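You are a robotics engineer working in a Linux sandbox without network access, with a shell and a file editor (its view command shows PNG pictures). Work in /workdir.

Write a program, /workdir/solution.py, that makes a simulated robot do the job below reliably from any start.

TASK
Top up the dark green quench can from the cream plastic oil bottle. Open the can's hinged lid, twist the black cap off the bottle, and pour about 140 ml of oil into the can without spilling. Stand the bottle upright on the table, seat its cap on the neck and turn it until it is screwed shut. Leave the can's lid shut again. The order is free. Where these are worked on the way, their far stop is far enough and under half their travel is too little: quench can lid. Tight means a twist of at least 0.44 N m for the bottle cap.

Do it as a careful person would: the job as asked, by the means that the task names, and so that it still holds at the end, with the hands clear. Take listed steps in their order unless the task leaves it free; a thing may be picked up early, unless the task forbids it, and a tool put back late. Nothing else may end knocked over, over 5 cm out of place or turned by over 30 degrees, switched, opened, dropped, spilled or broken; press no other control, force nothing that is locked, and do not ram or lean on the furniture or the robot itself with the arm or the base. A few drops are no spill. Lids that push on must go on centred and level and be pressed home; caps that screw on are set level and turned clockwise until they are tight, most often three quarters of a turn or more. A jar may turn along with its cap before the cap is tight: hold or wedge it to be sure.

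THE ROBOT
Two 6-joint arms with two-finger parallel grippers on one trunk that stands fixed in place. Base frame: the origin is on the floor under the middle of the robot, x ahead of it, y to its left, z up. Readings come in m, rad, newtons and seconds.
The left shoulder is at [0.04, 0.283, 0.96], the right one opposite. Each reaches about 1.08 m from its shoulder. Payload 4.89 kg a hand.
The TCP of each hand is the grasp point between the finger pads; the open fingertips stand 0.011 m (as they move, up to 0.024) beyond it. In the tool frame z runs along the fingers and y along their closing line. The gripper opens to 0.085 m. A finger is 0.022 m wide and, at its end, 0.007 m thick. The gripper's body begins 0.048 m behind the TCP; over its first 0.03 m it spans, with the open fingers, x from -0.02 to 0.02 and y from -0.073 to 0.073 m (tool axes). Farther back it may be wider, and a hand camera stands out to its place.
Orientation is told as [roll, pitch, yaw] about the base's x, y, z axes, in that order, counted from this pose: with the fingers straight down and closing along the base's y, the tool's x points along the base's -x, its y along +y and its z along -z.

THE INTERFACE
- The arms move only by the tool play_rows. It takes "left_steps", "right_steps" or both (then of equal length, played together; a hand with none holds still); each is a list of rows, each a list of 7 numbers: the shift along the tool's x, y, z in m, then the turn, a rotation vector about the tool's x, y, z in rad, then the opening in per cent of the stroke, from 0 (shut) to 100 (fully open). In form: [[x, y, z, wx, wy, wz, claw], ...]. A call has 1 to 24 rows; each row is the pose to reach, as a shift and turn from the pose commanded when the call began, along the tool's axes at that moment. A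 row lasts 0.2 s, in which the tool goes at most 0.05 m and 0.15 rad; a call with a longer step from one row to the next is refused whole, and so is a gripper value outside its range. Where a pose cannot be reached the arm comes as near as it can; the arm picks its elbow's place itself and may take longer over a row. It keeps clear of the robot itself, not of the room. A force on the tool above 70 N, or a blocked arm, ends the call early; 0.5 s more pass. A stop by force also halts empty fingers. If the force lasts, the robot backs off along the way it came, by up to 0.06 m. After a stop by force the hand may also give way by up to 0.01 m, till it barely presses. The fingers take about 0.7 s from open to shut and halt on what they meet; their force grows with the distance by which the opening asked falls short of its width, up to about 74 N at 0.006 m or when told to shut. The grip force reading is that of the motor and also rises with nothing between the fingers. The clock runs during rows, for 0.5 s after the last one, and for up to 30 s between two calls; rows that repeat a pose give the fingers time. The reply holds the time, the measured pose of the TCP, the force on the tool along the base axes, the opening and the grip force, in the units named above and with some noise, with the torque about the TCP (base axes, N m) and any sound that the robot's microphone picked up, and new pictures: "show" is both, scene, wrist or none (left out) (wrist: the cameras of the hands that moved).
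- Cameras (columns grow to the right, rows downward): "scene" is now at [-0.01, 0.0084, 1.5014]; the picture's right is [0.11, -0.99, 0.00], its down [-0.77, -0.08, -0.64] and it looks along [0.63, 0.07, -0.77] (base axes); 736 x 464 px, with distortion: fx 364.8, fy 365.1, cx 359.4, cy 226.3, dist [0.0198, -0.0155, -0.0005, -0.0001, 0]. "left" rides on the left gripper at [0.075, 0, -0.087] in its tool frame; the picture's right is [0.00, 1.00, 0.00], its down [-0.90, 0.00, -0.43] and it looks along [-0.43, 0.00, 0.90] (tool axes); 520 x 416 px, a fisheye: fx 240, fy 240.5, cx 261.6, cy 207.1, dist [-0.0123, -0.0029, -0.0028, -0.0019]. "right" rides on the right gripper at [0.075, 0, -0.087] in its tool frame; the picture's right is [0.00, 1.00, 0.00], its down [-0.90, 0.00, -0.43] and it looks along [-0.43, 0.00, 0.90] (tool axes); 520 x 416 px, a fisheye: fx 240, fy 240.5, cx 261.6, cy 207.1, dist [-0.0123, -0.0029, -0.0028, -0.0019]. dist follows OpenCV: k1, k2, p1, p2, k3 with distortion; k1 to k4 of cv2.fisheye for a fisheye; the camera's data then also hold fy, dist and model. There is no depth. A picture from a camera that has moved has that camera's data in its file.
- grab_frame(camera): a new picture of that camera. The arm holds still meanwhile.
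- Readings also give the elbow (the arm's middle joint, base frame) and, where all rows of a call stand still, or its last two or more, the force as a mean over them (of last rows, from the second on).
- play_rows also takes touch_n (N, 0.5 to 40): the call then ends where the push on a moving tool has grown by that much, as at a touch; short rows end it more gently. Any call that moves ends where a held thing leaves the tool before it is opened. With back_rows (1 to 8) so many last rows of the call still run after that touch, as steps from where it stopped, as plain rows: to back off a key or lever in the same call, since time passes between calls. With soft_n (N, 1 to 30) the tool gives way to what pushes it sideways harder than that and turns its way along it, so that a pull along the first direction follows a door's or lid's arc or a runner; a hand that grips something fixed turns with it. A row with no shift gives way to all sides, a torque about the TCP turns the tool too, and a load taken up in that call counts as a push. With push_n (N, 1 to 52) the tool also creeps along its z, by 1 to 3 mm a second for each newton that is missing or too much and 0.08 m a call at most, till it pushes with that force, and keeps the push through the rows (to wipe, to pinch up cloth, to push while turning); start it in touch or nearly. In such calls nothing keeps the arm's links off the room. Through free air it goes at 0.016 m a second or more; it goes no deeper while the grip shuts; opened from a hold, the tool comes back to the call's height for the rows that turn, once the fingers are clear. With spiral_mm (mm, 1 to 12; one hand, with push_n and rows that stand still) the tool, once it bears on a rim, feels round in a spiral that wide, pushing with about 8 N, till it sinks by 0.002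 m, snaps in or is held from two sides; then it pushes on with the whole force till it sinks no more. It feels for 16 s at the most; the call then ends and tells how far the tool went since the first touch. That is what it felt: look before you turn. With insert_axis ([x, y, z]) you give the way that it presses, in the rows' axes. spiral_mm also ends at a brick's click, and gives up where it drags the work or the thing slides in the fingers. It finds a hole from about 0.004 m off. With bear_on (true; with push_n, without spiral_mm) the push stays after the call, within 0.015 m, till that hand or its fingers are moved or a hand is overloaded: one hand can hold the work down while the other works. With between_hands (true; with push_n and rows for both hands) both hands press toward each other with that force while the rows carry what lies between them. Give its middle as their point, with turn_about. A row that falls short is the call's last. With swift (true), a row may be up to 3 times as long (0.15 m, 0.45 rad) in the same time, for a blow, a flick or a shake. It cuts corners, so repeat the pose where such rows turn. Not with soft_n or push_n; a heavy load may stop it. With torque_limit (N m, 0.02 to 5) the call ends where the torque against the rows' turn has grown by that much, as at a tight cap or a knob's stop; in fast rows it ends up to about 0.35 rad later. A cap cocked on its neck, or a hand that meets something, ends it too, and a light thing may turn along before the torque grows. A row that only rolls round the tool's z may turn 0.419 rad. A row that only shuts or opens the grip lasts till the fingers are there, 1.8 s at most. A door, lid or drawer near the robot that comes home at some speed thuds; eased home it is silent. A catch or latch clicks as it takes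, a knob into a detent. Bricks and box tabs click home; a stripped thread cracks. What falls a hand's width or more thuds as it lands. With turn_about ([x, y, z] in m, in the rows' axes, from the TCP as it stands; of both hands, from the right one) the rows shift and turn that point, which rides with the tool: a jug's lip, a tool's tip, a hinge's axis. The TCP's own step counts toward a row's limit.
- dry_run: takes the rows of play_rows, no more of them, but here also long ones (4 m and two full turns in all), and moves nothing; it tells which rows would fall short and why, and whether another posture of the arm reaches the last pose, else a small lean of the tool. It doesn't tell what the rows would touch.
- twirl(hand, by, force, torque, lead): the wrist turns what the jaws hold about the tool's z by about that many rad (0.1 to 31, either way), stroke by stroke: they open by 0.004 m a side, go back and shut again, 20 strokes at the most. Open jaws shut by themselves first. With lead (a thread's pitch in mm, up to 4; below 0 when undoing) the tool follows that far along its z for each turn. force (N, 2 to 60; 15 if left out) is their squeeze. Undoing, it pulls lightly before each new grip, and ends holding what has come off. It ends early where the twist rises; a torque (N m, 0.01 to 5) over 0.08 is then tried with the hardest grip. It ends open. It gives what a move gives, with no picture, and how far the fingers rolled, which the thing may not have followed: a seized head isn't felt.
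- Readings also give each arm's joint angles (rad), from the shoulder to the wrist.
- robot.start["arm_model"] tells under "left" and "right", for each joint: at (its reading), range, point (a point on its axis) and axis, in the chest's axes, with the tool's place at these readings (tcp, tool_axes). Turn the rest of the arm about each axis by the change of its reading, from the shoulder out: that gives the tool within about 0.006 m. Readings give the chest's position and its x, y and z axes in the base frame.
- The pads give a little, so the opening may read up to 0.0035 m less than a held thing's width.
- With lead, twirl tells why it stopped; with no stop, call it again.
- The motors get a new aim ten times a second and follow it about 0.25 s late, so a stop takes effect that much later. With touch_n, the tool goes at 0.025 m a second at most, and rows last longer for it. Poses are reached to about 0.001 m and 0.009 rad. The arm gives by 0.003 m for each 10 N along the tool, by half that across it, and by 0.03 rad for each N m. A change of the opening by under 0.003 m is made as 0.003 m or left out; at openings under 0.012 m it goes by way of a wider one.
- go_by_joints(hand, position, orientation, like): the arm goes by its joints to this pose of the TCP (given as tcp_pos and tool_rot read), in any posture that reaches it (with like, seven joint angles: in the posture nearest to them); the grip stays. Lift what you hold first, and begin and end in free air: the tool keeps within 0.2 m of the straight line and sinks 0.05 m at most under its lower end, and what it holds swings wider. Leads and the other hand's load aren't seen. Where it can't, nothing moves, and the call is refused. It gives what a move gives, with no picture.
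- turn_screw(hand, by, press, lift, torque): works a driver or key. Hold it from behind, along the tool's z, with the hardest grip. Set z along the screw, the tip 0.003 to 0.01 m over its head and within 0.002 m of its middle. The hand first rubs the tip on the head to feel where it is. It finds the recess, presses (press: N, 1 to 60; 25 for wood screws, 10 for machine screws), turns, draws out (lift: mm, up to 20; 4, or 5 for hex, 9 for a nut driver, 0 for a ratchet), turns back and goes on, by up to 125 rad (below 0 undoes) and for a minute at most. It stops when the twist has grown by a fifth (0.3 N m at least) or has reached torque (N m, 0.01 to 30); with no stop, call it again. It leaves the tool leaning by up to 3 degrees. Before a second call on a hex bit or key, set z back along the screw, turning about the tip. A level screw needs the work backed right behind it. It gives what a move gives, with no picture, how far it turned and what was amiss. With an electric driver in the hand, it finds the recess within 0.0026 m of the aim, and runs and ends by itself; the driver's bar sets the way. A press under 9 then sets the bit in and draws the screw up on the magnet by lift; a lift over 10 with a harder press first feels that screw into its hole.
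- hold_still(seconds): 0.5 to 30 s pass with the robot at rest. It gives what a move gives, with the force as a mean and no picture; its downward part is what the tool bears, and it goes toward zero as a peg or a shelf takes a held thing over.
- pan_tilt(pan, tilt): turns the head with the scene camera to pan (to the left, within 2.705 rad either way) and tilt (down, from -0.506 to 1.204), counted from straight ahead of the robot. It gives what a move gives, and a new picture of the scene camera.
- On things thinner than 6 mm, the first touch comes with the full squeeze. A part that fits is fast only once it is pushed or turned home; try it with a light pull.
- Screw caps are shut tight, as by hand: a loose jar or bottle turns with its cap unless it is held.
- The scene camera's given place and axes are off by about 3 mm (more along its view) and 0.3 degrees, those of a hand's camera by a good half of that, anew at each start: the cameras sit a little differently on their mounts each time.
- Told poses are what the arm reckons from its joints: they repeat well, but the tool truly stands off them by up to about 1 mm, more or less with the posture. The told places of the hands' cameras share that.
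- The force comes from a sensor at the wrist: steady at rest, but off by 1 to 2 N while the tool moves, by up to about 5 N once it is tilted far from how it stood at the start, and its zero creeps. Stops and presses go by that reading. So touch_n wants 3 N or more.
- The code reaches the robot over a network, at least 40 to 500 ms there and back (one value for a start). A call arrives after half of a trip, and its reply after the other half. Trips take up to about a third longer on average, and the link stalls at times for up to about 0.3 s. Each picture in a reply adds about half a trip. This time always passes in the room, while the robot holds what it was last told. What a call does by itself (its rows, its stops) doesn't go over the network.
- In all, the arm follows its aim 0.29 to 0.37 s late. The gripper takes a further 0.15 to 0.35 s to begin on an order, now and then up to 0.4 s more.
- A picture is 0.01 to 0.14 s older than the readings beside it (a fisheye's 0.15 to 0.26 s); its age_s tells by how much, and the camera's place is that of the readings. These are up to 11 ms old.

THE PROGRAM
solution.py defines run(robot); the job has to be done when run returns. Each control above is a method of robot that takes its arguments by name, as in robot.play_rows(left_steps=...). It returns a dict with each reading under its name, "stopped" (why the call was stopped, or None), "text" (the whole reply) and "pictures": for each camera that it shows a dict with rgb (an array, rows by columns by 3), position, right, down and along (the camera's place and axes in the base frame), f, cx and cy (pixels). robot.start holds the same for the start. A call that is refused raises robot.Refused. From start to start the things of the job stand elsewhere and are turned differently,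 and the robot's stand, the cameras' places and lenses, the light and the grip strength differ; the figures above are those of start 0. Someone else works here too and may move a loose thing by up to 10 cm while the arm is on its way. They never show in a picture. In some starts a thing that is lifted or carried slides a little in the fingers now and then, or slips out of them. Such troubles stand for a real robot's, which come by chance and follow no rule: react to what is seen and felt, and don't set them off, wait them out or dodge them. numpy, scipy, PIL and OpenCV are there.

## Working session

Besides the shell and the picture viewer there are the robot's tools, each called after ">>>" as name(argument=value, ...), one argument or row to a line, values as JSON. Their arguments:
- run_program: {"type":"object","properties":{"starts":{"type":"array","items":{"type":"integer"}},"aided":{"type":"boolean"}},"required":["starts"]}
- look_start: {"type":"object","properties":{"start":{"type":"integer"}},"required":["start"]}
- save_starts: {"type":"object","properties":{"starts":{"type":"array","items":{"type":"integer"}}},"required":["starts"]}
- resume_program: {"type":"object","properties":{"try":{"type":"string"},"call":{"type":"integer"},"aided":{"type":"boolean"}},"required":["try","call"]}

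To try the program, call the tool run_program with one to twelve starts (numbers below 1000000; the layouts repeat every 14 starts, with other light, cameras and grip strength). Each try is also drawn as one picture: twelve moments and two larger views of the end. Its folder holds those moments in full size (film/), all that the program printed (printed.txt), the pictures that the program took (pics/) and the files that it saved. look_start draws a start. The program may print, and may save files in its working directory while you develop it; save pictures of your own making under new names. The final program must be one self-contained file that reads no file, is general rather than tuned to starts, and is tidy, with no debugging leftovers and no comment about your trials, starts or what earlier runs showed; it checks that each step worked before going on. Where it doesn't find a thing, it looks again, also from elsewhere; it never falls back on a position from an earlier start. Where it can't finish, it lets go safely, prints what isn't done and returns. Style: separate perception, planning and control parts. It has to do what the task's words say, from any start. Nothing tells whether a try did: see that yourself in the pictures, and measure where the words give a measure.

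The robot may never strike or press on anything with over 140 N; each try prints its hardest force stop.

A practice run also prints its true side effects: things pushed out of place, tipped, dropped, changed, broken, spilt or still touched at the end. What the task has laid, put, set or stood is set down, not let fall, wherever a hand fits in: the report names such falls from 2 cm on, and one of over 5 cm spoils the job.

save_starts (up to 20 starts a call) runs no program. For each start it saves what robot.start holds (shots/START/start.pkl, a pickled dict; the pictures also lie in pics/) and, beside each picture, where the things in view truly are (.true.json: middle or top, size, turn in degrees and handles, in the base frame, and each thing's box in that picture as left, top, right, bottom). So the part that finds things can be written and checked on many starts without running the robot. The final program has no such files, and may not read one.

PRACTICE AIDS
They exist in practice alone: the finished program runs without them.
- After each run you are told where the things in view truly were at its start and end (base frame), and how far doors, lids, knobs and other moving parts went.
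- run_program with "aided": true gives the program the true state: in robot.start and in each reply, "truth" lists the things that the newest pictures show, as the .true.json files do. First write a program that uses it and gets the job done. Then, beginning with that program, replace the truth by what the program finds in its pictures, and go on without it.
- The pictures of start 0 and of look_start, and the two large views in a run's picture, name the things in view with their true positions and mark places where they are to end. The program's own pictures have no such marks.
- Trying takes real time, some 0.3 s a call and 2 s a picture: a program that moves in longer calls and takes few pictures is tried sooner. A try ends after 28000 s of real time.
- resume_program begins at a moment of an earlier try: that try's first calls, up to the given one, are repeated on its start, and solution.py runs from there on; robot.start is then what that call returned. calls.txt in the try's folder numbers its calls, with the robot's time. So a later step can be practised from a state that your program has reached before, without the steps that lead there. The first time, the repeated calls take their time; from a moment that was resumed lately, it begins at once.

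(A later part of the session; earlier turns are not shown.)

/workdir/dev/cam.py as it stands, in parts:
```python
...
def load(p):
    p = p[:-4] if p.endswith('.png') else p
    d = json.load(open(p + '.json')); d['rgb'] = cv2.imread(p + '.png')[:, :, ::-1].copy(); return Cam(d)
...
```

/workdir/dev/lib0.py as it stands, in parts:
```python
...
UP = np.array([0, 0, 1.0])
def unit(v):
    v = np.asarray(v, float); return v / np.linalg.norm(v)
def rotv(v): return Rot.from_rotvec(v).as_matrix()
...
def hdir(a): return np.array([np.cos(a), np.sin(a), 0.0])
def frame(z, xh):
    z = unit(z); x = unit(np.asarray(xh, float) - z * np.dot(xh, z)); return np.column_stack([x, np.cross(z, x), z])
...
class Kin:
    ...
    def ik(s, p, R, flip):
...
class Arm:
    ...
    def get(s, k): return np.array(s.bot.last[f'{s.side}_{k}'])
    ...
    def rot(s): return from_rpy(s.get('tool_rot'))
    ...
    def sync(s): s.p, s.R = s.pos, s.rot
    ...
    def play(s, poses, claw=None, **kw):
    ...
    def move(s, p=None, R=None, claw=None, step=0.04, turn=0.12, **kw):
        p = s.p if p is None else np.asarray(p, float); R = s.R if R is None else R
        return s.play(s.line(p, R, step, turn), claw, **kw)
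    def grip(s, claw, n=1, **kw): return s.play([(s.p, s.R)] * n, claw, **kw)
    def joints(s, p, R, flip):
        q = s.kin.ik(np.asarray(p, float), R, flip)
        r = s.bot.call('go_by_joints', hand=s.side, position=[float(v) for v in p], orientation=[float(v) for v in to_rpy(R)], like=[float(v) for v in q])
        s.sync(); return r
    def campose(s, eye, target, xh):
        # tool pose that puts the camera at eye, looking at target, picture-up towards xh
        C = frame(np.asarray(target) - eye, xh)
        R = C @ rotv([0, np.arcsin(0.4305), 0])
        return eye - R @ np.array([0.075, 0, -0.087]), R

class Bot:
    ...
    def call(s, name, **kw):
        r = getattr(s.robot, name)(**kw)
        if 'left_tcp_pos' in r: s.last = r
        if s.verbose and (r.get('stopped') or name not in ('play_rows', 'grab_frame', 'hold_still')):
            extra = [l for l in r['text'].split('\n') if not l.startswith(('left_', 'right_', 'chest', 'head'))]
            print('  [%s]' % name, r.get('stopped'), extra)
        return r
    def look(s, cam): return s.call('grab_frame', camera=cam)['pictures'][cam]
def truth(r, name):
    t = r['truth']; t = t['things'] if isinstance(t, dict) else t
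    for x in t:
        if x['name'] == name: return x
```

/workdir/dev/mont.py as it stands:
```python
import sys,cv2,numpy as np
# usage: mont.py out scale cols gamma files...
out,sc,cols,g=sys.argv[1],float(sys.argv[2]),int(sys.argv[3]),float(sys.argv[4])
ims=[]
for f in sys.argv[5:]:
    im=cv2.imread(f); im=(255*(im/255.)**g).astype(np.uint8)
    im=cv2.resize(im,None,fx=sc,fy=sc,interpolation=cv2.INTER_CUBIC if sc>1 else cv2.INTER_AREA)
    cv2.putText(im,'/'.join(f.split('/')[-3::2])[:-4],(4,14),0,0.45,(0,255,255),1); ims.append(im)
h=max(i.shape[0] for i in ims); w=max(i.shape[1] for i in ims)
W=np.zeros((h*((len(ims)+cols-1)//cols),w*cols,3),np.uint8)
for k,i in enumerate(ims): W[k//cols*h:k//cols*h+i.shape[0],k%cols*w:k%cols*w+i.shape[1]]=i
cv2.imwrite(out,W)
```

>>> run_program(
  starts=[0],
  aided=true,
)

```text
start 0: the program ran to its end; ended at 75 s after 51 calls; force stops 0; side effects: none; picture: runs/003_start0/film.png
truly, at the start (base frame, m): quench can lid middle [0.589, -0.124, 0.976], turned to -0.0 degrees (shut 0.0, open 105.0); quenching oil bottle middle [0.659, 0.325, 0.889], turned -168.0 degrees; oil quench can middle [0.59, -0.126, 0.88], turned -156.0 degrees; welding table top [0.773, 0.01, 0.79], turned -90.0 degrees; bottle cap middle [0.659, 0.325, 0.983], turned -168.0 degrees
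truly, at the end (base frame, m): quench can lid middle [0.619, -0.191, 1.034], turned to 99.0 degrees (shut 0.0, open 105.0); quenching oil bottle middle [0.659, 0.325, 0.889], turned -168.0 degrees; oil quench can middle [0.59, -0.126, 0.88], turned -156.0 degrees; welding table top [0.773, 0.01, 0.79], turned -90.0 degrees; bottle cap middle [0.659, 0.325, 0.983], turned -168.0 degrees
truly, parts that move: quench can lid turns from 0 (shut) to 105 (open) degrees: -0 at the start, -0 to 99 on the way, 99 at the end
 1.525, 1.677, 1.232, -1.871]
right_elbow: [0.1651, -0.3989, 1.371]
chest position: [0.0001, 0.0, 0.9599]
chest axes: [[1.0, 0.0, 0.0], [0.0, 1.0, 0.0], [0.0, 0.0, 1.0]]
head pan, tilt: [0.11, 0.883]
{'name': 'quench can lid', 'centre': [0.589, -0.124, 0.976], 'handles': [[0.578, -0.099, 1.0]], 'moves': 'turns', 'axis': [0.91, 0.41, 0.0], 'pivot': [0.614, -0.18, 0.974], 'now': -0.0, 'shut_open': [0.0, 105.0]} {'name': 'oil quench can', 'centre': [0.59, -0.126, 0.88], 'size': [0.12, 0.12, 0.18], 'yaw': -156.0, 'tilt': 0, 'foot_top_z': [0.79, 0.97]}
10.0 [-1.64  3.25  0.69] [0.   0.08 0.03] 0.0216 7.6 [-0.0005  0.0008  0.0006]
20.0 [-2.47  3.8   2.09] [0.02 0.11 0.  ] 0.0216 7.2 [-0.0007  0.0008  0.0009]
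30.0 [-1.07  5.14  3.52] [-0.04  0.09  0.03] 0.0216 6.9 [-0.0004  0.0008  0.0011]
40.0 [-1.61  2.68  3.19] [-0.01  0.13  0.03] 0.0216 7.0 [-0.0002  0.0003  0.0013]
50.0 [0.39 3.05 4.05] [-0.08  0.16  0.05] 0.0216 7.6 [0.0001 0.0003 0.0018]
60.0 [0.44 1.86 4.75] [0.01 0.12 0.02] 0.0216 6.8 [ 0.0006 -0.0005  0.0017]
70.0 [2.13 2.09 3.23] [-0.04  0.04  0.02] 0.0216 7.2 [0.0003 0.0002 0.0018]
80.0 [2.16 0.71 3.83] [0.   0.08 0.03] 0.0216 6.9 [ 0.0008 -0.0005  0.0019]
90.0 [3.33 0.65 3.34] [-0.02  0.08  0.07] 0.0216 7.2 [ 0.0011 -0.001   0.0016]
100.0 [3.23 0.37 2.94] [-0.02  0.08  0.08] 0.0216 6.8 [ 0.0011 -0.0007  0.0016]
time_s: 64.7
left_tcp_pos: [0.5171, 0.2171, 1.2164]
left_tool_rot: [0.0, 0.0, 0.0]
left_ft_force: [0.0, -0.4, 0.0]
left_mean force: [0.01, -0.22, 0.09]
left_ft_torque: [0.05, 0.0, 0.0]
left_grip_width: 0.0851
left_grasp_force: 0.1
left_joint angles: [0.147, -0.009, 0.0, 1.391, 1.382, 1.571, 0.147]
left_elbow: [0.056, 0.4141, 1.3849]
right_tcp_pos: [0.6306, -0.2176, 1.0572]
right_tool_rot: [0.0, -0.628, 1.988]
right_ft_force: [1.2, 0.4, 0.2]
right_mean force: [1.09, 0.26, 0.41]
right_ft_torque: [-0.08, 0.1, 0.11]
right_grip_width: 0.0472
right_grasp_force: 0.1
right_joint angles: [-0.099, 0.333, 0.0, 1.429, 1.419, 1.033, -2.183]
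right_elbow: [0.199, -0.427, 1.3621]
chest position: [0.0001, 0.0, 0.9599]
chest axes: [[1.0, 0.0, 0.0], [0.0, 1.0, 0.0], [0.0, 0.0, 1.0]]
head pan, tilt: [0.11, 0.883]
{'name': 'quench can lid', 'centre': [0.619, -0.191, 1.034], 'handles': [[0.631, -0.216, 1.058]], 'moves': 'turns', 'axis': [0.91, 0.41, 0.0], 'pivot': [0.614, -0.18, 0.974], 'now': 99.0, 'shut_open': [0.0, 105.0]} {'name': 'oil quench can', 'centre': [0.59, -0.126, 0.88], 'size': [0.12, 0.12, 0.18], 'yaw': -156.0, 'tilt': 0, 'foot_top_z': [0.79, 0.97]}
```

```bash
cd /workdir; grep -v -E "^(left_|chest|head)" runs/003_start0/printed.txt | head -48 | cut -c1-200; P=runs/003_start0/pics; ls $P/*.png;  python3 dev/mont.py pics/m.png 1.2 3 0.7 $(ls $P/*_right.png | tail -n +2)
```

```text
[ 0.1947  0.2858  0.      1.6287  1.834   1.2308 -1.8082]
free [ 0.6  -0.18  0.34]
time_s: 10.7
right_tcp_pos: [0.5779, -0.0993, 1.0029]
right_tool_rot: [0.0, -0.354, 1.984]
right_ft_force: [-0.4, -0.5, 7.2]
right_mean force: [-0.23, -0.37, 5.79]
right_ft_torque: [0.01, 0.11, 0.02]
right_grip_width: 0.0216
right_grasp_force: 7.3
right_joint angles: [0.192, 0.283, 0.0, 1.627, 1.827, 1.225, -1.808]
right_elbow: [0.1751, -0.391, 1.3681]
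right joints allow a turn about the tool's z of: [4.712, -1.222]
10 [0.02 2.55 0.45] [0.04 0.08 0.01] 0.0216 6.7 [-0.0008  0.0008 -0.0001]
20 [-1.1   3.72  1.6 ] [ 0.01  0.12 -0.01] 0.0216 6.5 [-0.0007  0.001   0.0011]
30 [-2.29  3.54  2.79] [-0.03  0.17  0.03] 0.0216 7.4 [-0.0002  0.0007  0.0013]
40 [-0.73  3.66  4.11] [-0.06  0.13  0.04] 0.0216 6.8 [-0.0001  0.0006  0.0013]
time_s: 27.4
right_tcp_pos: [0.5931, -0.1325, 1.0521]
right_tool_rot: [0.002, -0.354, 1.984]
right_ft_force: [0.9, 0.2, 0.2]
right_mean force: [0.77, 0.27, 0.27]
right_ft_torque: [-0.05, 0.1, 0.03]
right_grip_width: 0.0472
right_grasp_force: 0.1
right_joint angles: [0.133, 0.255, 0.0, 1.525, 1.677, 1.232, -1.871]
right_elbow: [0.1651, -0.3989, 1.371]
{'name': 'quench can lid', 'centre': [0.589, -0.124, 0.976], 'handles': [[0.578, -0.099, 1.0]], 'moves': 'turns', 'axis': [0.91, 0.41, 0.0], 'pivot': [0.614, -0.18, 0.974], 'now': -0.0, 'shut_open': [
10.0 [-1.64  3.25  0.69] [0.   0.08 0.03] 0.0216 7.6 [-0.0005  0.0008  0.0006]
20.0 [-2.47  3.8   2.09] [0.02 0.11 0.  ] 0.0216 7.2 [-0.0007  0.0008  0.0009]
30.0 [-1.07  5.14  3.52] [-0.04  0.09  0.03] 0.0216 6.9 [-0.0004  0.0008  0.0011]
40.0 [-1.61  2.68  3.19] [-0.01  0.13  0.03] 0.0216 7.0 [-0.0002  0.0003  0.0013]
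50.0 [0.39 3.05 4.05] [-0.08  0.16  0.05] 0.0216 7.6 [0.0001 0.0003 0.0018]
60.0 [0.44 1.86 4.75] [0.01 0.12 0.02] 0.0216 6.8 [ 0.0006 -0.0005  0.0017]
70.0 [2.13 2.09 3.23] [-0.04  0.04  0.02] 0.0216 7.2 [0.0003 0.0002 0.0018]
80.0 [2.16 0.71 3.83] [0.   0.08 0.03] 0.0216 6.9 [ 0.0008 -0.0005  0.0019]
90.0 [3.33 0.65 3.34] [-0.02  0.08  0.07] 0.0216 7.2 [ 0.0011 -0.001   0.0016]
100.0 [3.23 0.37 2.94] [-0.02  0.08  0.08] 0.0216 6.8 [ 0.0011 -0.0007  0.0016]
time_s: 64.7
right_tcp_pos: [0.6306, -0.2176, 1.0572]
right_tool_rot: [0.0, -0.628, 1.988]
right_ft_force: [1.2, 0.4, 0.2]
right_mean force: [1.09, 0.26, 0.41]
right_ft_torque: [-0.08, 0.1, 0.11]
right_grip_width: 0.0472
right_grasp_force: 0.1
right_joint angles: [-0.099, 0.333, 0.0, 1.429, 1.419, 1.033, -2.183]
right_elbow: [0.199, -0.427, 1.3621]
runs/003_start0/pics/000_left.png
runs/003_start0/pics/000_right.png
runs/003_start0/pics/000_scene.png
runs/003_start0/pics/002_right.png
runs/003_start0/pics/005_right.png
runs/003_start0/pics/018_right.png
runs/003_start0/pics/022_scene.png
runs/003_start0/pics/050_right.png
runs/003_start0/pics/055_scene.png
runs/003_start0/pics/059_right.png
runs/003_start0/pics/061_right.png
```

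View /workdir/pics/m.png

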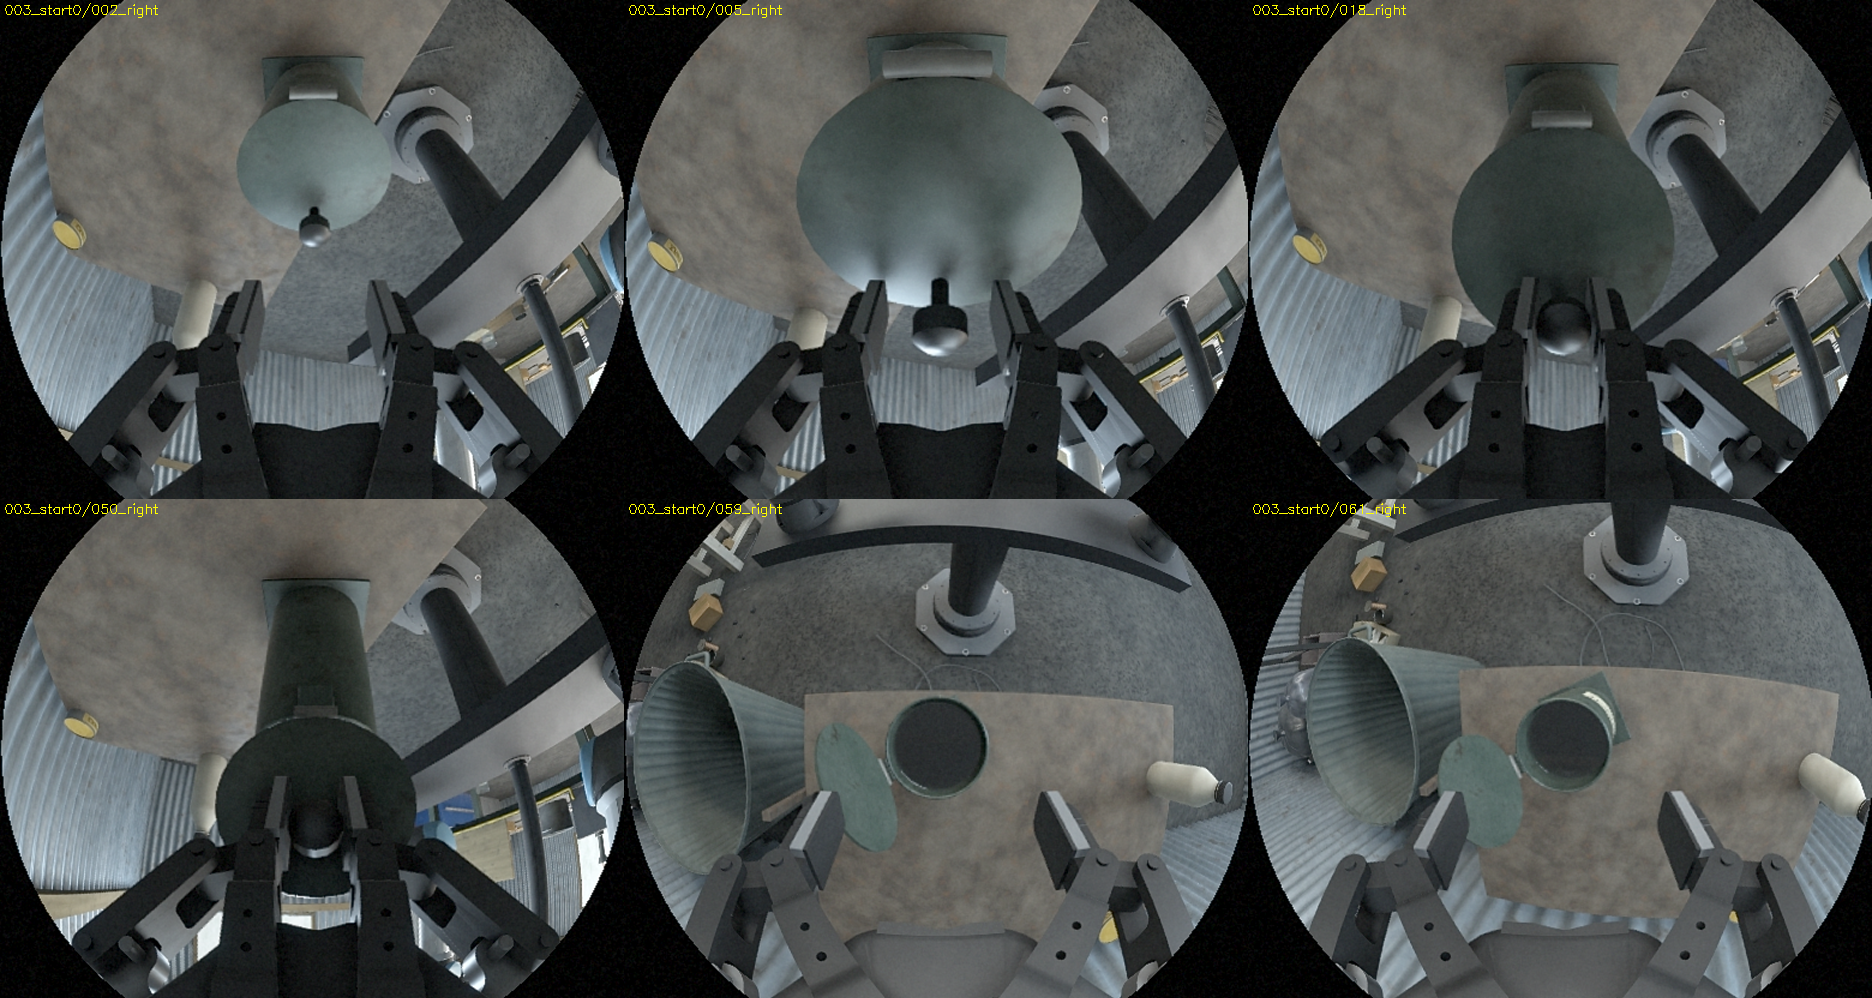

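```bash
cd /workdir/dev; cat > t_reach.py <<'EOF'
from lib0 import *
import json
for st in range(14):
    d=pickle.load(open(f'../shots/{st}/start.pkl','rb')); k=Kin('right',d)
    T=json.load(open(f'../shots/{st}/pics/000_scene.true.json'))['things']; lid=T[0]
    piv=np.array(lid['pivot']); k0=np.array(lid['handles'][0]); h=unit((piv-k0)*[1,1,0]); ax=np.cross(UP,h)
    out=[]
    for a in (0,45,70,80,90,105):
        p=piv+rotv(ax*np.radians(a))@(k0-piv)
        ok=[]
        for tilt in range(-60,91,5):
            u=rotv(ax*np.radians(tilt))@UP
            q=k.ik(p+0.01*u,frame(-u,h),False)
            if q is not None and q[3]>0.15: ok.append(tilt)
        out.append(f'{a}:[{min(ok)},{max(ok)}]' if ok else f'{a}:-')
    print(st,np.round(lid['centre'][:2],2),round(np.degrees(np.arctan2(h[1],h[0]))),*out)
EOF
python3 t_reach.py
```

```text
0 [ 0.59 -0.12] -66 0:[-60,90] 45:[-60,90] 70:[-60,90] 80:[-60,90] 90:[-60,90] 105:[-60,90]
1 [ 0.79 -0.24] -80 0:[-60,90] 45:[-60,90] 70:[-60,90] 80:[-60,90] 90:[-60,85] 105:[-60,85]
2 [ 0.81 -0.16] 160 0:[-10,90] 45:[-15,90] 70:[-20,90] 80:[-25,90] 90:[-30,90] 105:[-35,90]
3 [ 0.8  -0.19] 3 0:[-60,20] 45:[-60,10] 70:[-60,0] 80:[-60,-5] 90:[-60,-5] 105:[-60,-10]
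4 [ 0.74 -0.3 ] 101 0:[-60,90] 45:[-60,90] 70:[-60,90] 80:[-60,90] 90:[-60,90] 105:[-60,90]
5 [ 0.73 -0.26] -73 0:[-60,90] 45:[-60,90] 70:[-60,90] 80:[-60,90] 90:[-60,90] 105:[-60,90]
6 [ 0.89 -0.14] -41 0:[-60,0] 45:[-60,-15] 70:[-60,-25] 80:[-60,-25] 90:[-60,-30] 105:[-60,-30]
7 [ 0.83 -0.26] 20 0:[-60,20] 45:[-60,5] 70:[-60,0] 80:[-60,-5] 90:[-60,-10] 105:[-60,-10]
8 [ 0.58 -0.28] -92 0:[-60,90] 45:[-60,90] 70:[-60,90] 80:[-60,90] 90:[-60,90] 105:[-60,90]
9 [ 0.85 -0.07] 135 0:[5,90] 45:[10,90] 70:[5,90] 80:[5,90] 90:[0,90] 105:[-10,90]
10 [ 0.88 -0.24] 164 0:[0,90] 45:[-5,90] 70:[-10,90] 80:[-10,90] 90:[-15,90] 105:[-20,90]
11 [ 0.84 -0.26] -4 0:[-60,20] 45:[-60,5] 70:[-60,-5] 80:[-60,-5] 90:[-60,-10] 105:[-60,-10]
12 [ 0.75 -0.26] 94 0:[-60,90] 45:[-60,90] 70:[-60,85] 80:[-60,80] 90:[-60,80] 105:[-60,75]
13 [ 0.57 -0.18] -80 0:[-60,90] 45:[-60,90] 70:[-60,90] 80:[-60,90] 90:[-60,90] 105:[-60,90]
```

```bash
cd /workdir/dev; cat > t_reach2.py <<'EOF'
from lib0 import *
import json
for st in (3,6,7,11,9,10):
    d=pickle.load(open(f'../shots/{st}/start.pkl','rb')); k=Kin('right',d)
    T=json.load(open(f'../shots/{st}/pics/000_scene.true.json'))['things']; lid=T[0]
    piv=np.array(lid['pivot']); k0=np.array(lid['handles'][0]); h=unit((piv-k0)*[1,1,0]); ax=np.cross(UP,h)
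    print(st,np.round(lid['centre'][:2],2),round(np.degrees(np.arctan2(h[1],h[0]))))
    for gam in range(-90,91,15):
        out=[]
        for a in (0,30,60,80,90,105):
            Q=rotv(ax*np.radians(a)); p=piv+Q@(k0-piv); n=Q@UP; y=Q@rotv(UP*np.radians(gam))@ax
            ok=[]
            for lam in range(-120,121,5):
                u=rotv(y*np.radians(lam))@n
                q=k.ik(p+0.01*u,frame(-u,np.cross(y,u)),False)
                if q is not None and q[3]>0.15: ok.append(lam)
            out.append(f'{a}:{min(ok,key=abs)}' if ok else f'{a}:-')
        print('    ',gam,*out)
EOF
python3 t_reach2.py
```

```text
3 [ 0.8  -0.19] 3
     -90 0:0 30:45 60:90 80:110 90:105 105:100
     -75 0:0 30:-60 60:-95 80:-100 90:-105 105:-110
     -60 0:0 30:-35 60:-80 80:-95 90:-105 105:-115
     -45 0:0 30:-25 60:-70 80:-95 90:-105 105:-115
     -30 0:0 30:-20 60:-65 80:-90 90:-100 105:110
     -15 0:0 30:-20 60:-60 80:-85 90:-100 105:-115
     0 0:0 30:-15 60:-55 80:-85 90:-95 105:-115
     15 0:0 30:-15 60:-55 80:-80 90:-95 105:-110
     30 0:0 30:-15 60:-55 80:-80 90:-90 105:-105
     45 0:0 30:-20 60:-60 80:-80 90:-90 105:-100
     60 0:0 30:-20 60:-60 80:-80 90:-85 105:-100
     75 0:0 30:-30 60:-70 80:-85 90:-90 105:-95
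     90 0:0 30:-45 60:-90 80:-110 90:-105 105:-100
6 [ 0.89 -0.14] -41
     -90 0:0 30:25 60:45 80:55 90:70 105:75
     -75 0:0 30:30 60:50 80:80 90:85 105:85
     -60 0:0 30:35 60:100 80:95 90:95 105:90
     -45 0:0 30:- 60:- 80:115 90:110 105:100
     -30 0:0 30:- 60:- 80:- 90:- 105:120
     -15 0:0 30:-60 60:-105 80:- 90:- 105:-
     0 0:0 30:-40 60:-80 80:-105 90:-120 105:-
     15 0:0 30:-30 60:-60 80:-85 90:-100 105:-115
     30 0:0 30:-25 60:-50 80:-70 90:-80 105:-95
     45 0:0 30:-20 60:-45 80:-60 90:-65 105:-75
     60 0:0 30:-20 60:-40 80:-55 90:-60 105:-65
     75 0:0 30:-20 60:-40 80:-50 90:-55 105:-60
     90 0:0 30:-25 60:-45 80:-55 90:-70 105:-75
7 [ 0.83 -0.26] 20
     -90 0:0 30:-45 60:-85 80:-105 90:-105 105:-105
     -75 0:0 30:-30 60:-70 80:-85 90:-85 105:-95
     -60 0:0 30:-25 60:-65 80:-80 90:-90 105:-100
     -45 0:0 30:-20 60:-60 80:-80 90:-90 105:-105
     -30 0:0 30:-20 60:-60 80:-80 90:-95 105:-110
     -15 0:0 30:-20 60:-55 80:-85 90:-95 105:-115
     0 0:0 30:-20 60:-60 80:-85 90:-100 105:-115
     15 0:0 30:-20 60:-60 80:-85 90:-100 105:-115
     30 0:0 30:-20 60:-65 80:-90 90:-100 105:115
     45 0:0 30:-30 60:-75 80:-95 90:-105 105:-115
     60 0:0 30:-40 60:-85 80:-100 90:-105 105:-115
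     75 0:0 30:-65 60:-100 80:-105 90:-110 105:-115
     90 0:0 30:45 60:85 80:105 90:105 105:105
11 [ 0.84 -0.26] -4
     -90 0:0 30:45 60:110 80:110 90:105 105:100
     -75 0:0 30:-75 60:-100 80:-105 90:-110 105:-115
     -60 0:0 30:-45 60:-85 80:-100 90:-110 105:115
     -45 0:0 30:-30 60:-75 80:-95 90:-105 105:115
     -30 0:0 30:-25 60:-70 80:-95 90:-105 105:115
     -15 0:0 30:-20 60:-65 80:-90 90:-100 105:115
     0 0:0 30:-20 60:-60 80:-85 90:-100 105:-115
     15 0:0 30:-20 60:-60 80:-85 90:-95 105:-115
     30 0:0 30:-20 60:-55 80:-80 90:-90 105:-110
     45 0:0 30:-20 60:-60 80:-80 90:-90 105:-105
     60 0:0 30:-25 60:-65 80:-80 90:-90 105:-100
     75 0:0 30:-30 60:-70 80:-85 90:-90 105:-95
     90 0:0 30:-45 60:-110 80:-110 90:-105 105:-100
9 [ 0.85 -0.07] 135
     -90 0:-5 30:0 60:0 80:0 90:0 105:-15
     -75 0:-5 30:0 60:0 80:0 90:0 105:-10
     -60 0:-5 30:0 60:0 80:0 90:0 105:-10
     -45 0:-5 30:0 60:0 80:0 90:0 105:-15
     -30 0:-20 30:0 60:0 80:0 90:0 105:-15
     -15 0:10 30:0 60:0 80:0 90:0 105:-15
     0 0:5 30:0 60:0 80:0 90:0 105:-15
     15 0:5 30:0 60:0 80:0 90:0 105:-20
     30 0:5 30:0 60:0 80:0 90:0 105:-20
     45 0:5 30:0 60:0 80:0 90:0 105:25
     60 0:5 30:0 60:0 80:0 90:0 105:15
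     75 0:5 30:0 60:0 80:0 90:0 105:15
     90 0:5 30:0 60:0 80:0 90:0 105:15
10 [ 0.88 -0.24] 164
     -90 0:0 30:0 60:0 80:0 90:0 105:0
     -75 0:0 30:0 60:0 80:0 90:0 105:0
     -60 0:0 30:0 60:0 80:0 90:0 105:0
     -45 0:0 30:0 60:0 80:0 90:0 105:0
     -30 0:0 30:0 60:0 80:0 90:0 105:0
     -15 0:0 30:0 60:0 80:0 90:0 105:0
     0 0:0 30:0 60:0 80:0 90:0 105:0
     15 0:0 30:0 60:0 80:0 90:0 105:0
     30 0:0 30:0 60:0 80:0 90:0 105:0
     45 0:0 30:0 60:0 80:0 90:0 105:0
     60 0:0 30:0 60:0 80:0 90:0 105:0
     75 0:0 30:0 60:0 80:0 90:0 105:0
     90 0:0 30:0 60:0 80:0 90:0 105:0
```

```bash
cd /workdir/dev; tail -3 ../runs/003_start0/calls.txt; cat > e3.py <<'EOF'
def mean(b, side, s=2):
    r = b.call('hold_still', seconds=s); return np.array(r[side + '_mean force'])
def run(robot):
    b = Bot(robot); R = b.R; L = b.L
    np.set_printoptions(precision=4, suppress=True)
    bc = np.array([0.659, 0.325, 0.87]); can = np.array([0.59, -0.126, 0.97])
    d = hdir(np.radians(-5)); Rg = frame(d, UP)
    L.joints(bc - 0.12 * d + [0, 0, 0.2], Rg, True)
    L.move(bc - 0.12 * d); b.look('left')
    L.move(bc, step=0.02); b.look('left')
    for i in range(3): print('empty', mean(b, 'left', 3))
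    for c in (80, 77, 74, 0):
        L.grip(c, 4); print(c, L.width, L.get('grasp_force'), L.force, L.pos - L.p)
    b.look('left')
    L.move(bc + [0, 0, 0.02], step=0.01)
    for i in range(3): print('full', mean(b, 'left', 3), L.pos - L.p)
    W = np.array([0.64, 0.12, 0.87])
    L.move(W + [0, 0, 0.02], frame(hdir(np.radians(-20)), UP), step=0.02)
    print('full', mean(b, 'left', 3))
    r = L.move(W - [0, 0, 0.005], step=0.002, touch_n=4); print(L.pos, L.force)
    r = b.call('grab_frame', camera='scene'); cap = np.array(truth(r, 'bottle cap')['centre']); print(cap, truth(r, 'quenching oil bottle'))
    Rc = frame(-UP, hdir(np.radians(200)))
    R.move(cap + [0, 0, 0.12], Rc, claw=70); b.look('right'); b.look('left')
    R.move(cap + [0, 0, 0.014], step=0.02); b.look('right'); b.look('left')
    print(R.q, R.force, R.torque)
    r = R.grip(0, 5); print(r['text']); b.look('left')
    for k in range(3):
        r = b.call('twirl', hand='right', by=-3.0, force=40, torque=2.0, lead=-3.0); print(r['text']); R.sync(); b.look('left')
        r = b.call('grab_frame', camera='scene'); print(truth(r, 'bottle cap'), truth(r, 'quenching oil bottle'))
        if R.width < 0.038: break
EOF
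cat lib0.py e3.py > ../solution.py
```

```text
49 72.9 s play_rows
50 73.0 s grab_frame
51 75.4 s play_rows
```

>>> resume_program(
  try="runs/003_start0",
  call=51,
  aided=true,
)

```text
start 0: the program ran to its end; ended at 163 s after 35 calls; force stops 0; side effects: oil bottle is still touched; oil bottle/cap is still touched; picture: runs/004_start0/film.png
truly, at the start (base frame, m): quench can lid middle [0.589, -0.124, 0.976], turned to -0.0 degrees (shut 0.0, open 105.0); quenching oil bottle middle [0.659, 0.325, 0.889], turned -168.0 degrees; oil quench can middle [0.59, -0.126, 0.88], turned -156.0 degrees; welding table top [0.773, 0.01, 0.79], turned -90.0 degrees; bottle cap middle [0.659, 0.325, 0.983], turned -168.0 degrees
truly, at the end (base frame, m): quench can lid middle [0.619, -0.191, 1.034], turned to 99.0 degrees (shut 0.0, open 105.0); quenching oil bottle middle [0.642, 0.12, 0.89], turned 176.0 degrees; oil quench can middle [0.59, -0.126, 0.88], turned -156.0 degrees; welding table top [0.773, 0.01, 0.79], turned -90.0 degrees; bottle cap middle [0.642, 0.12, 0.992], turned 97.0 degrees; beeswax tin middle [0.997, 0.27, 0.801], turned -90.0 degrees
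truly, parts that move: quench can lid turns from 0 (shut) to 105 (open) degrees: -0 at the start, -0 to 99 on the way, 99 at the end
 None ['time_s: 154.3', 'fingers rolled: -3.002', 'strokes: 3']
time_s: 154.3
left_tcp_pos: [0.6403, 0.1201, 0.8884]
left_tool_rot: [2.84, 1.571, -0.647]
left_ft_force: [1.6, -3.2, -3.2]
left_mean force: [1.87, -3.07, -3.61]
left_ft_torque: [0.01, 0.15, 0.28]
left_grip_width: 0.0671
left_grasp_force: 73.6
left_joint angles: [0.225, 0.503, 0.0, 2.14, 1.072, -1.452, 0.0]
left_elbow: [0.2579, 0.3669, 1.332]
right_tcp_pos: [0.6423, 0.1197, 0.9981]
right_tool_rot: [0.004, 0.005, 1.253]
right_ft_force: [0.3, 0.4, 0.2]
right_mean force: [0.21, 0.47, 0.54]
right_ft_torque: [-0.05, 0.06, 0.01]
right_grip_width: 0.052
right_grasp_force: 0.1
right_joint angles: [0.578, 0.761, 0.0, 0.88, 1.634, 1.571, -0.675]
right_elbow: [0.3021, -0.2541, 1.2678]
chest position: [0.0002, 0.0, 0.9599]
chest axes: [[1.0, 0.0, -0.0001], [0.0, 1.0, 0.0], [0.0001, 0.0, 1.0]]
head pan, tilt: [0.11, 0.883]
fingers rolled: -3.002
strokes: 3
{'name': 'bottle cap', 'centre': [0.642, 0.12, 0.986], 'size': [0.036, 0.036, 0.016], 'yaw': -13.0, 'tilt': 0, 'foot_top_z': [0.978, 0.994]} {'name': 'quenching oil bottle', 'centre': [0.642, 0.12, 0.89], 'size': [0.07, 0.07, 0.198], 'yaw': 176.0, 'tilt': 0, 'foot_top_z': [0.791, 0.989]}
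  [twirl] it has come off its thread and is still held ['time_s: 163.1', 'fingers rolled: -1.92', 'strokes: 2', 'stopped: it has come off its thread and is still held']
time_s: 163.1
left_tcp_pos: [0.6403, 0.1201, 0.8885]
left_tool_rot: [2.815, 1.571, -0.672]
left_ft_force: [2.0, -2.9, -3.1]
left_ft_torque: [0.0, 0.14, 0.23]
left_grip_width: 0.0671
left_grasp_force: 73.8
left_joint angles: [0.225, 0.503, 0.0, 2.14, 1.072, -1.452, 0.0]
left_elbow: [0.2579, 0.3669, 1.332]
right_tcp_pos: [0.642, 0.1197, 1.0044]
right_tool_rot: [0.007, -0.007, -3.11]
right_ft_force: [0.1, 0.8, -0.3]
right_ft_torque: [-0.11, 0.02, 0.01]
right_grip_width: 0.0353
right_grasp_force: 73.6
right_joint angles: [0.579, 0.763, 0.0, 0.86, 1.613, 1.573, -2.595]
right_elbow: [0.3019, -0.254, 1.2672]
chest position: [0.0002, 0.0, 0.9599]
chest axes: [[1.0, 0.0, -0.0001], [0.0, 1.0, 0.0], [0.0001, 0.0, 1.0]]
head pan, tilt: [0.11, 0.883]
fingers rolled: -1.92
strokes: 2
stopped: it has come off its thread and is still held
{'name': 'bottle cap', 'centre': [0.642, 0.12, 0.992], 'size': [0.036, 0.036, 0.016], 'yaw': 97.0, 'tilt': 1, 'foot_top_z': [0.984, 1.001]} {'name': 'quenching oil bottle', 'centre': [0.642, 0.12, 0.89], 'size': [0.07, 0.07, 0.198], 'yaw': 176.0, 'tilt': 0, 'foot_top_z': [0.791, 0.989]}
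```

```bash
cd /workdir; grep -v -E "^(left_|chest|head)" runs/004_start0/printed.txt | head -40 | cut -c1-250; P=runs/004_start0/pics; ls $P/*.png; tail -22 runs/004_start0/calls.txt; python3 dev/mont.py pics/m.png 1.1 3 0.8 $(ls $P/*_right.png $P/*_left.png | grep -v 000_ | tail -n 10)
```

```text
  [go_by_joints] None ['time_s: 79.3']
empty [ 1.38 -3.59  0.91]
empty [ 1.36 -3.61  0.91]
empty [ 1.38 -3.62  0.91]
80 0.0684 0.1 [ 1.5 -3.6  0.9] [-0.0014  0.0002  0.0001]
77 0.0677 14.1 [ 1.6 -3.7  0.8] [-0.0014  0.0001  0.0001]
74 0.0677 42.2 [ 1.2 -3.7  0.7] [-0.0015  0.0001  0.0001]
0 0.0677 72.4 [ 1.1 -3.3  1.3] [-0.0016  0.0001  0.0001]
full [ 1.6  -3.46  0.76] [-0.001   0.0005 -0.0008]
full [ 1.61 -3.45  0.75] [-0.001   0.0005 -0.0008]
full [ 1.61 -3.45  0.76] [-0.001   0.0005 -0.0008]
full [ 1.84 -2.62 -2.8 ]
  [play_rows] stopped in row 4 (left hand): the force on the tool changed by as much as was asked; the commanded pose now lies on the row's line, as far along as the tool got ['time_s: 121.5', "left joints allow a turn about the tool's z of: [2.967, 
[0.64   0.12   0.8875] [ 2.  -3.1 -2.4]
[0.642 0.119 0.984] {'name': 'quenching oil bottle', 'centre': [0.642, 0.119, 0.889], 'size': [0.07, 0.07, 0.198], 'yaw': 176.0, 'tilt': 0, 'foot_top_z': [0.79, 0.988]}
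[0.576 0.757 0.    0.89  1.642 1.571 0.225] [0.1 0.9 0.1] [-0.13  0.02  0.01]
time_s: 130.1
right_tcp_pos: [0.6419, 0.1185, 0.9964]
right_tool_rot: [0.004, 0.007, 0.353]
right_ft_force: [0.2, 3.3, 0.6]
right_mean force: [0.15, 2.18, 0.44]
right_ft_torque: [0.0, 0.16, 0.05]
right_grip_width: 0.0347
right_grasp_force: 73.6
right_joint angles: [0.576, 0.756, 0.0, 0.892, 1.642, 1.566, 0.222]
right_elbow: [0.3012, -0.255, 1.269]
right joints allow a turn about the tool's z of: [2.793, -3.142]
  [twirl] None ['time_s: 154.3', 'fingers rolled: -3.002', 'strokes: 3']
time_s: 154.3
right_tcp_pos: [0.6423, 0.1197, 0.9981]
right_tool_rot: [0.004, 0.005, 1.253]
right_ft_force: [0.3, 0.4, 0.2]
right_mean force: [0.21, 0.47, 0.54]
right_ft_torque: [-0.05, 0.06, 0.01]
right_grip_width: 0.052
right_grasp_force: 0.1
right_joint angles: [0.578, 0.761, 0.0, 0.88, 1.634, 1.571, -0.675]
right_elbow: [0.3021, -0.2541, 1.2678]
fingers rolled: -3.002
strokes: 3
runs/004_start0/pics/068_left.png
runs/004_start0/pics/070_left.png
runs/004_start0/pics/081_left.png
runs/004_start0/pics/092_scene.png
runs/004_start0/pics/094_right.png
runs/004_start0/pics/095_left.png
runs/004_start0/pics/097_right.png
runs/004_start0/pics/098_left.png
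runs/004_start0/pics/101_left.png
runs/004_start0/pics/104_left.png
runs/004_start0/pics/105_scene.png
runs/004_start0/pics/108_left.png
runs/004_start0/pics/109_scene.png
65 102.9 s play_rows
66 106.5 s hold_still
67 110.1 s hold_still
68 113.7 s hold_still
69 116.5 s play_rows
70 120.1 s hold_still
71 121.5 s play_rows
72 121.6 s grab_frame
73 125.1 s play_rows
74 125.2 s grab_frame
75 125.3 s grab_frame
76 127.3 s play_rows
77 127.4 s grab_frame
78 127.5 s grab_frame
79 130.1 s play_rows
80 130.1 s grab_frame
81 154.3 s twirl
82 154.4 s grab_frame
83 154.5 s grab_frame
84 163.1 s twirl
85 163.2 s grab_frame
86 163.3 s grab_frame
```

View /workdir/pics/m.png

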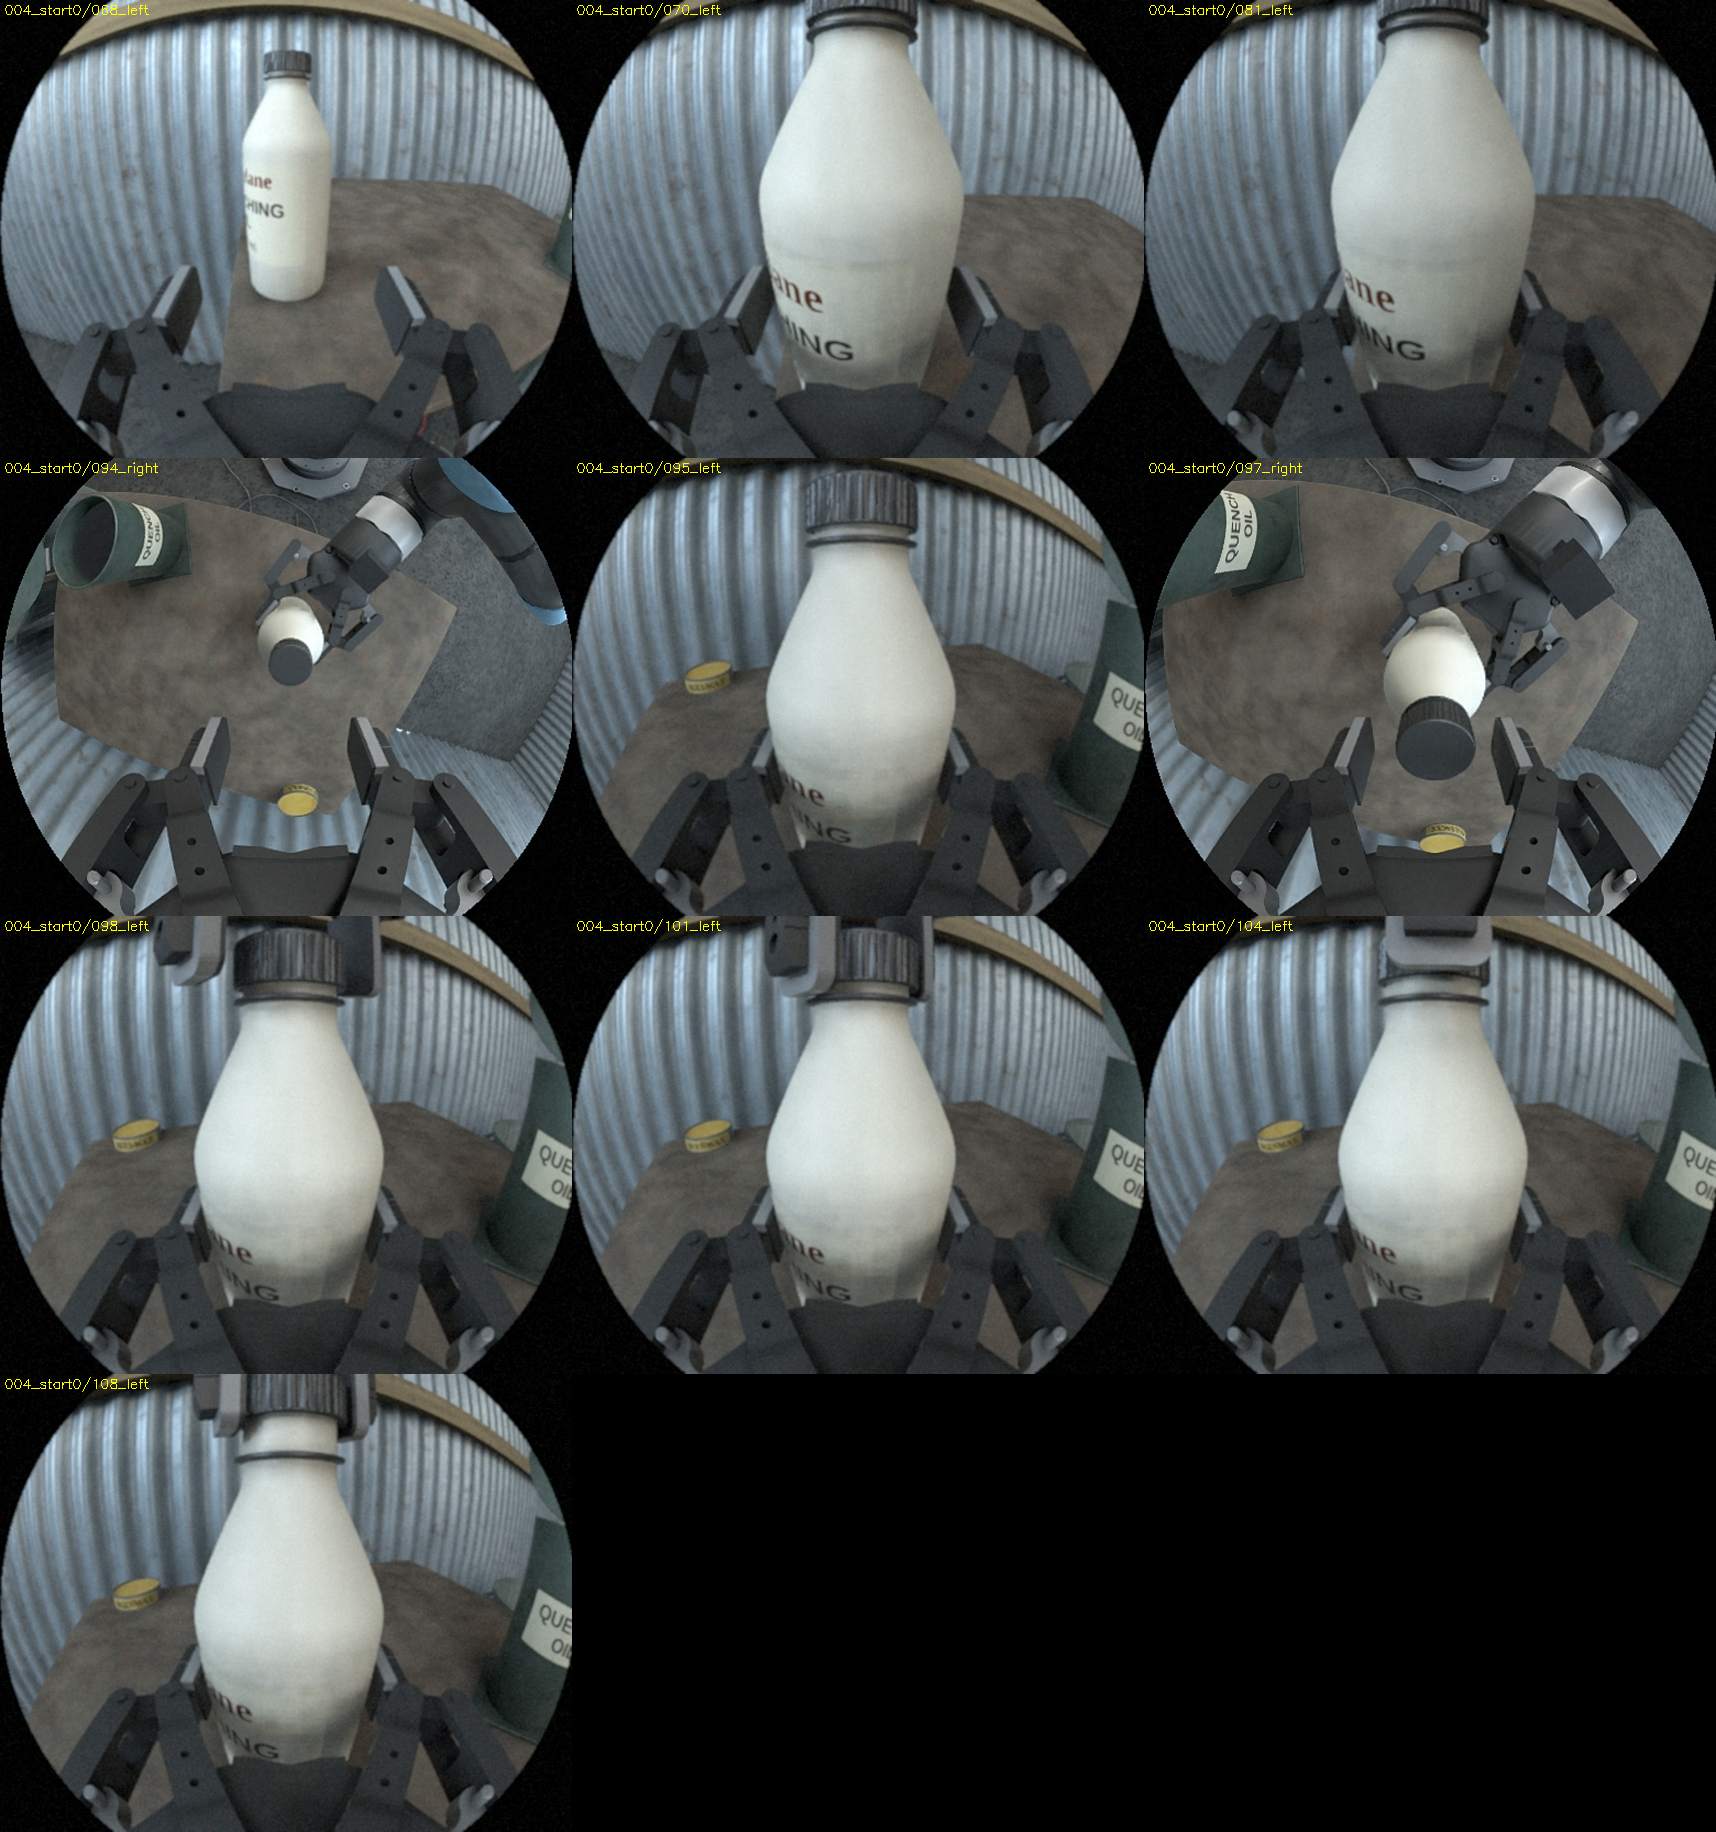

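```bash
cd /workdir/dev; cat > e4.py <<'EOF'
def mean(b, side, s=2):
    r = b.call('hold_still', seconds=s); return np.array(r[side + '_mean force'])
PROF = np.array([[0, 0.0145], [0.018, 0.017], [0.022, 0.016], [0.066, 0.035], [0.198, 0.035]])
def run(robot):
    b = Bot(robot); R = b.R; L = b.L
    np.set_printoptions(precision=4, suppress=True)
    can = np.array([0.59, -0.126, 0.97])
    R.move(R.p + [0, 0, 0.03], step=0.01); b.look('left'); b.look('right')
    R.move(R.p + [0, 0, 0.10]); b.look('right'); b.look('left')
    p, Rr = R.campose(can + [0.03, 0.0, 0.25], can, [-1, 0, 0]); R.move(p, Rr); b.look('right')
    p, Rr = R.campose(can + [-0.12, -0.06, 0.24], can, [-1, -0.5, 0]); R.move(p, Rr); b.look('right')
    d = hdir(np.radians(-100)); z = hdir(np.radians(-10))
    def pose(deg):
        t = np.radians(deg); ax = np.cos(t) * UP + np.sin(t) * d; e = np.cos(t) * d - np.sin(t) * UP
        back = np.interp(deg, [0, 50, 70], [0.12, 0.03, 0.015])
        h = np.interp(deg, [0, 50, 70, 90], [0.06, 0.055, 0.045, 0.035])
        lip = can - back * d + h * UP
        return lip - 0.0145 * e - 0.1006 * ax - 0.002 * z, frame(z, ax)
    L.move(L.p + [0, 0, 0.04], step=0.01)
    L.move(*pose(0), step=0.02)
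    for i in range(2): print(0, b.last['time_s'], mean(b, 'left', 2))
    a = 0
    for nxt in (20, 40, 50, 55, 60, 63, 66, 69, 72, 75, 78, 81):
        L.play([pose(x) for x in np.linspace(a, nxt, int(np.ceil((nxt - a) / 2.5)) + 1)[1:]]); a = nxt
        if a >= 60: b.look('left'); b.look('right')
        for i in range(1 if a < 60 else 4):
            f = mean(b, 'left', 0.5); print(a, b.last['time_s'], f, np.degrees(np.arccos(L.rot[2, 0])).round(2), L.torque, [l for l in b.last['text'].split('\n') if 'sound' in l or 'hear' in l])
    for nxt in (60, 50, 40, 20, 0):
        L.play([pose(x) for x in np.linspace(a, nxt, int(np.ceil((a - nxt) / 2.5)) + 1)[1:]]); a = nxt
        print(a, b.last['time_s'], mean(b, 'left', 1))
    b.look('left'); b.look('right')
    p, Rr = R.campose(can + [0.03, 0.0, 0.25], can, [-1, 0, 0]); R.move(p, Rr); b.look('right')
    for i in range(10): print(0, b.last['time_s'], mean(b, 'left', 8), b.last['right_mean force'])
EOF
cat lib0.py e4.py > ../solution.py
```

```text
(no output)
```

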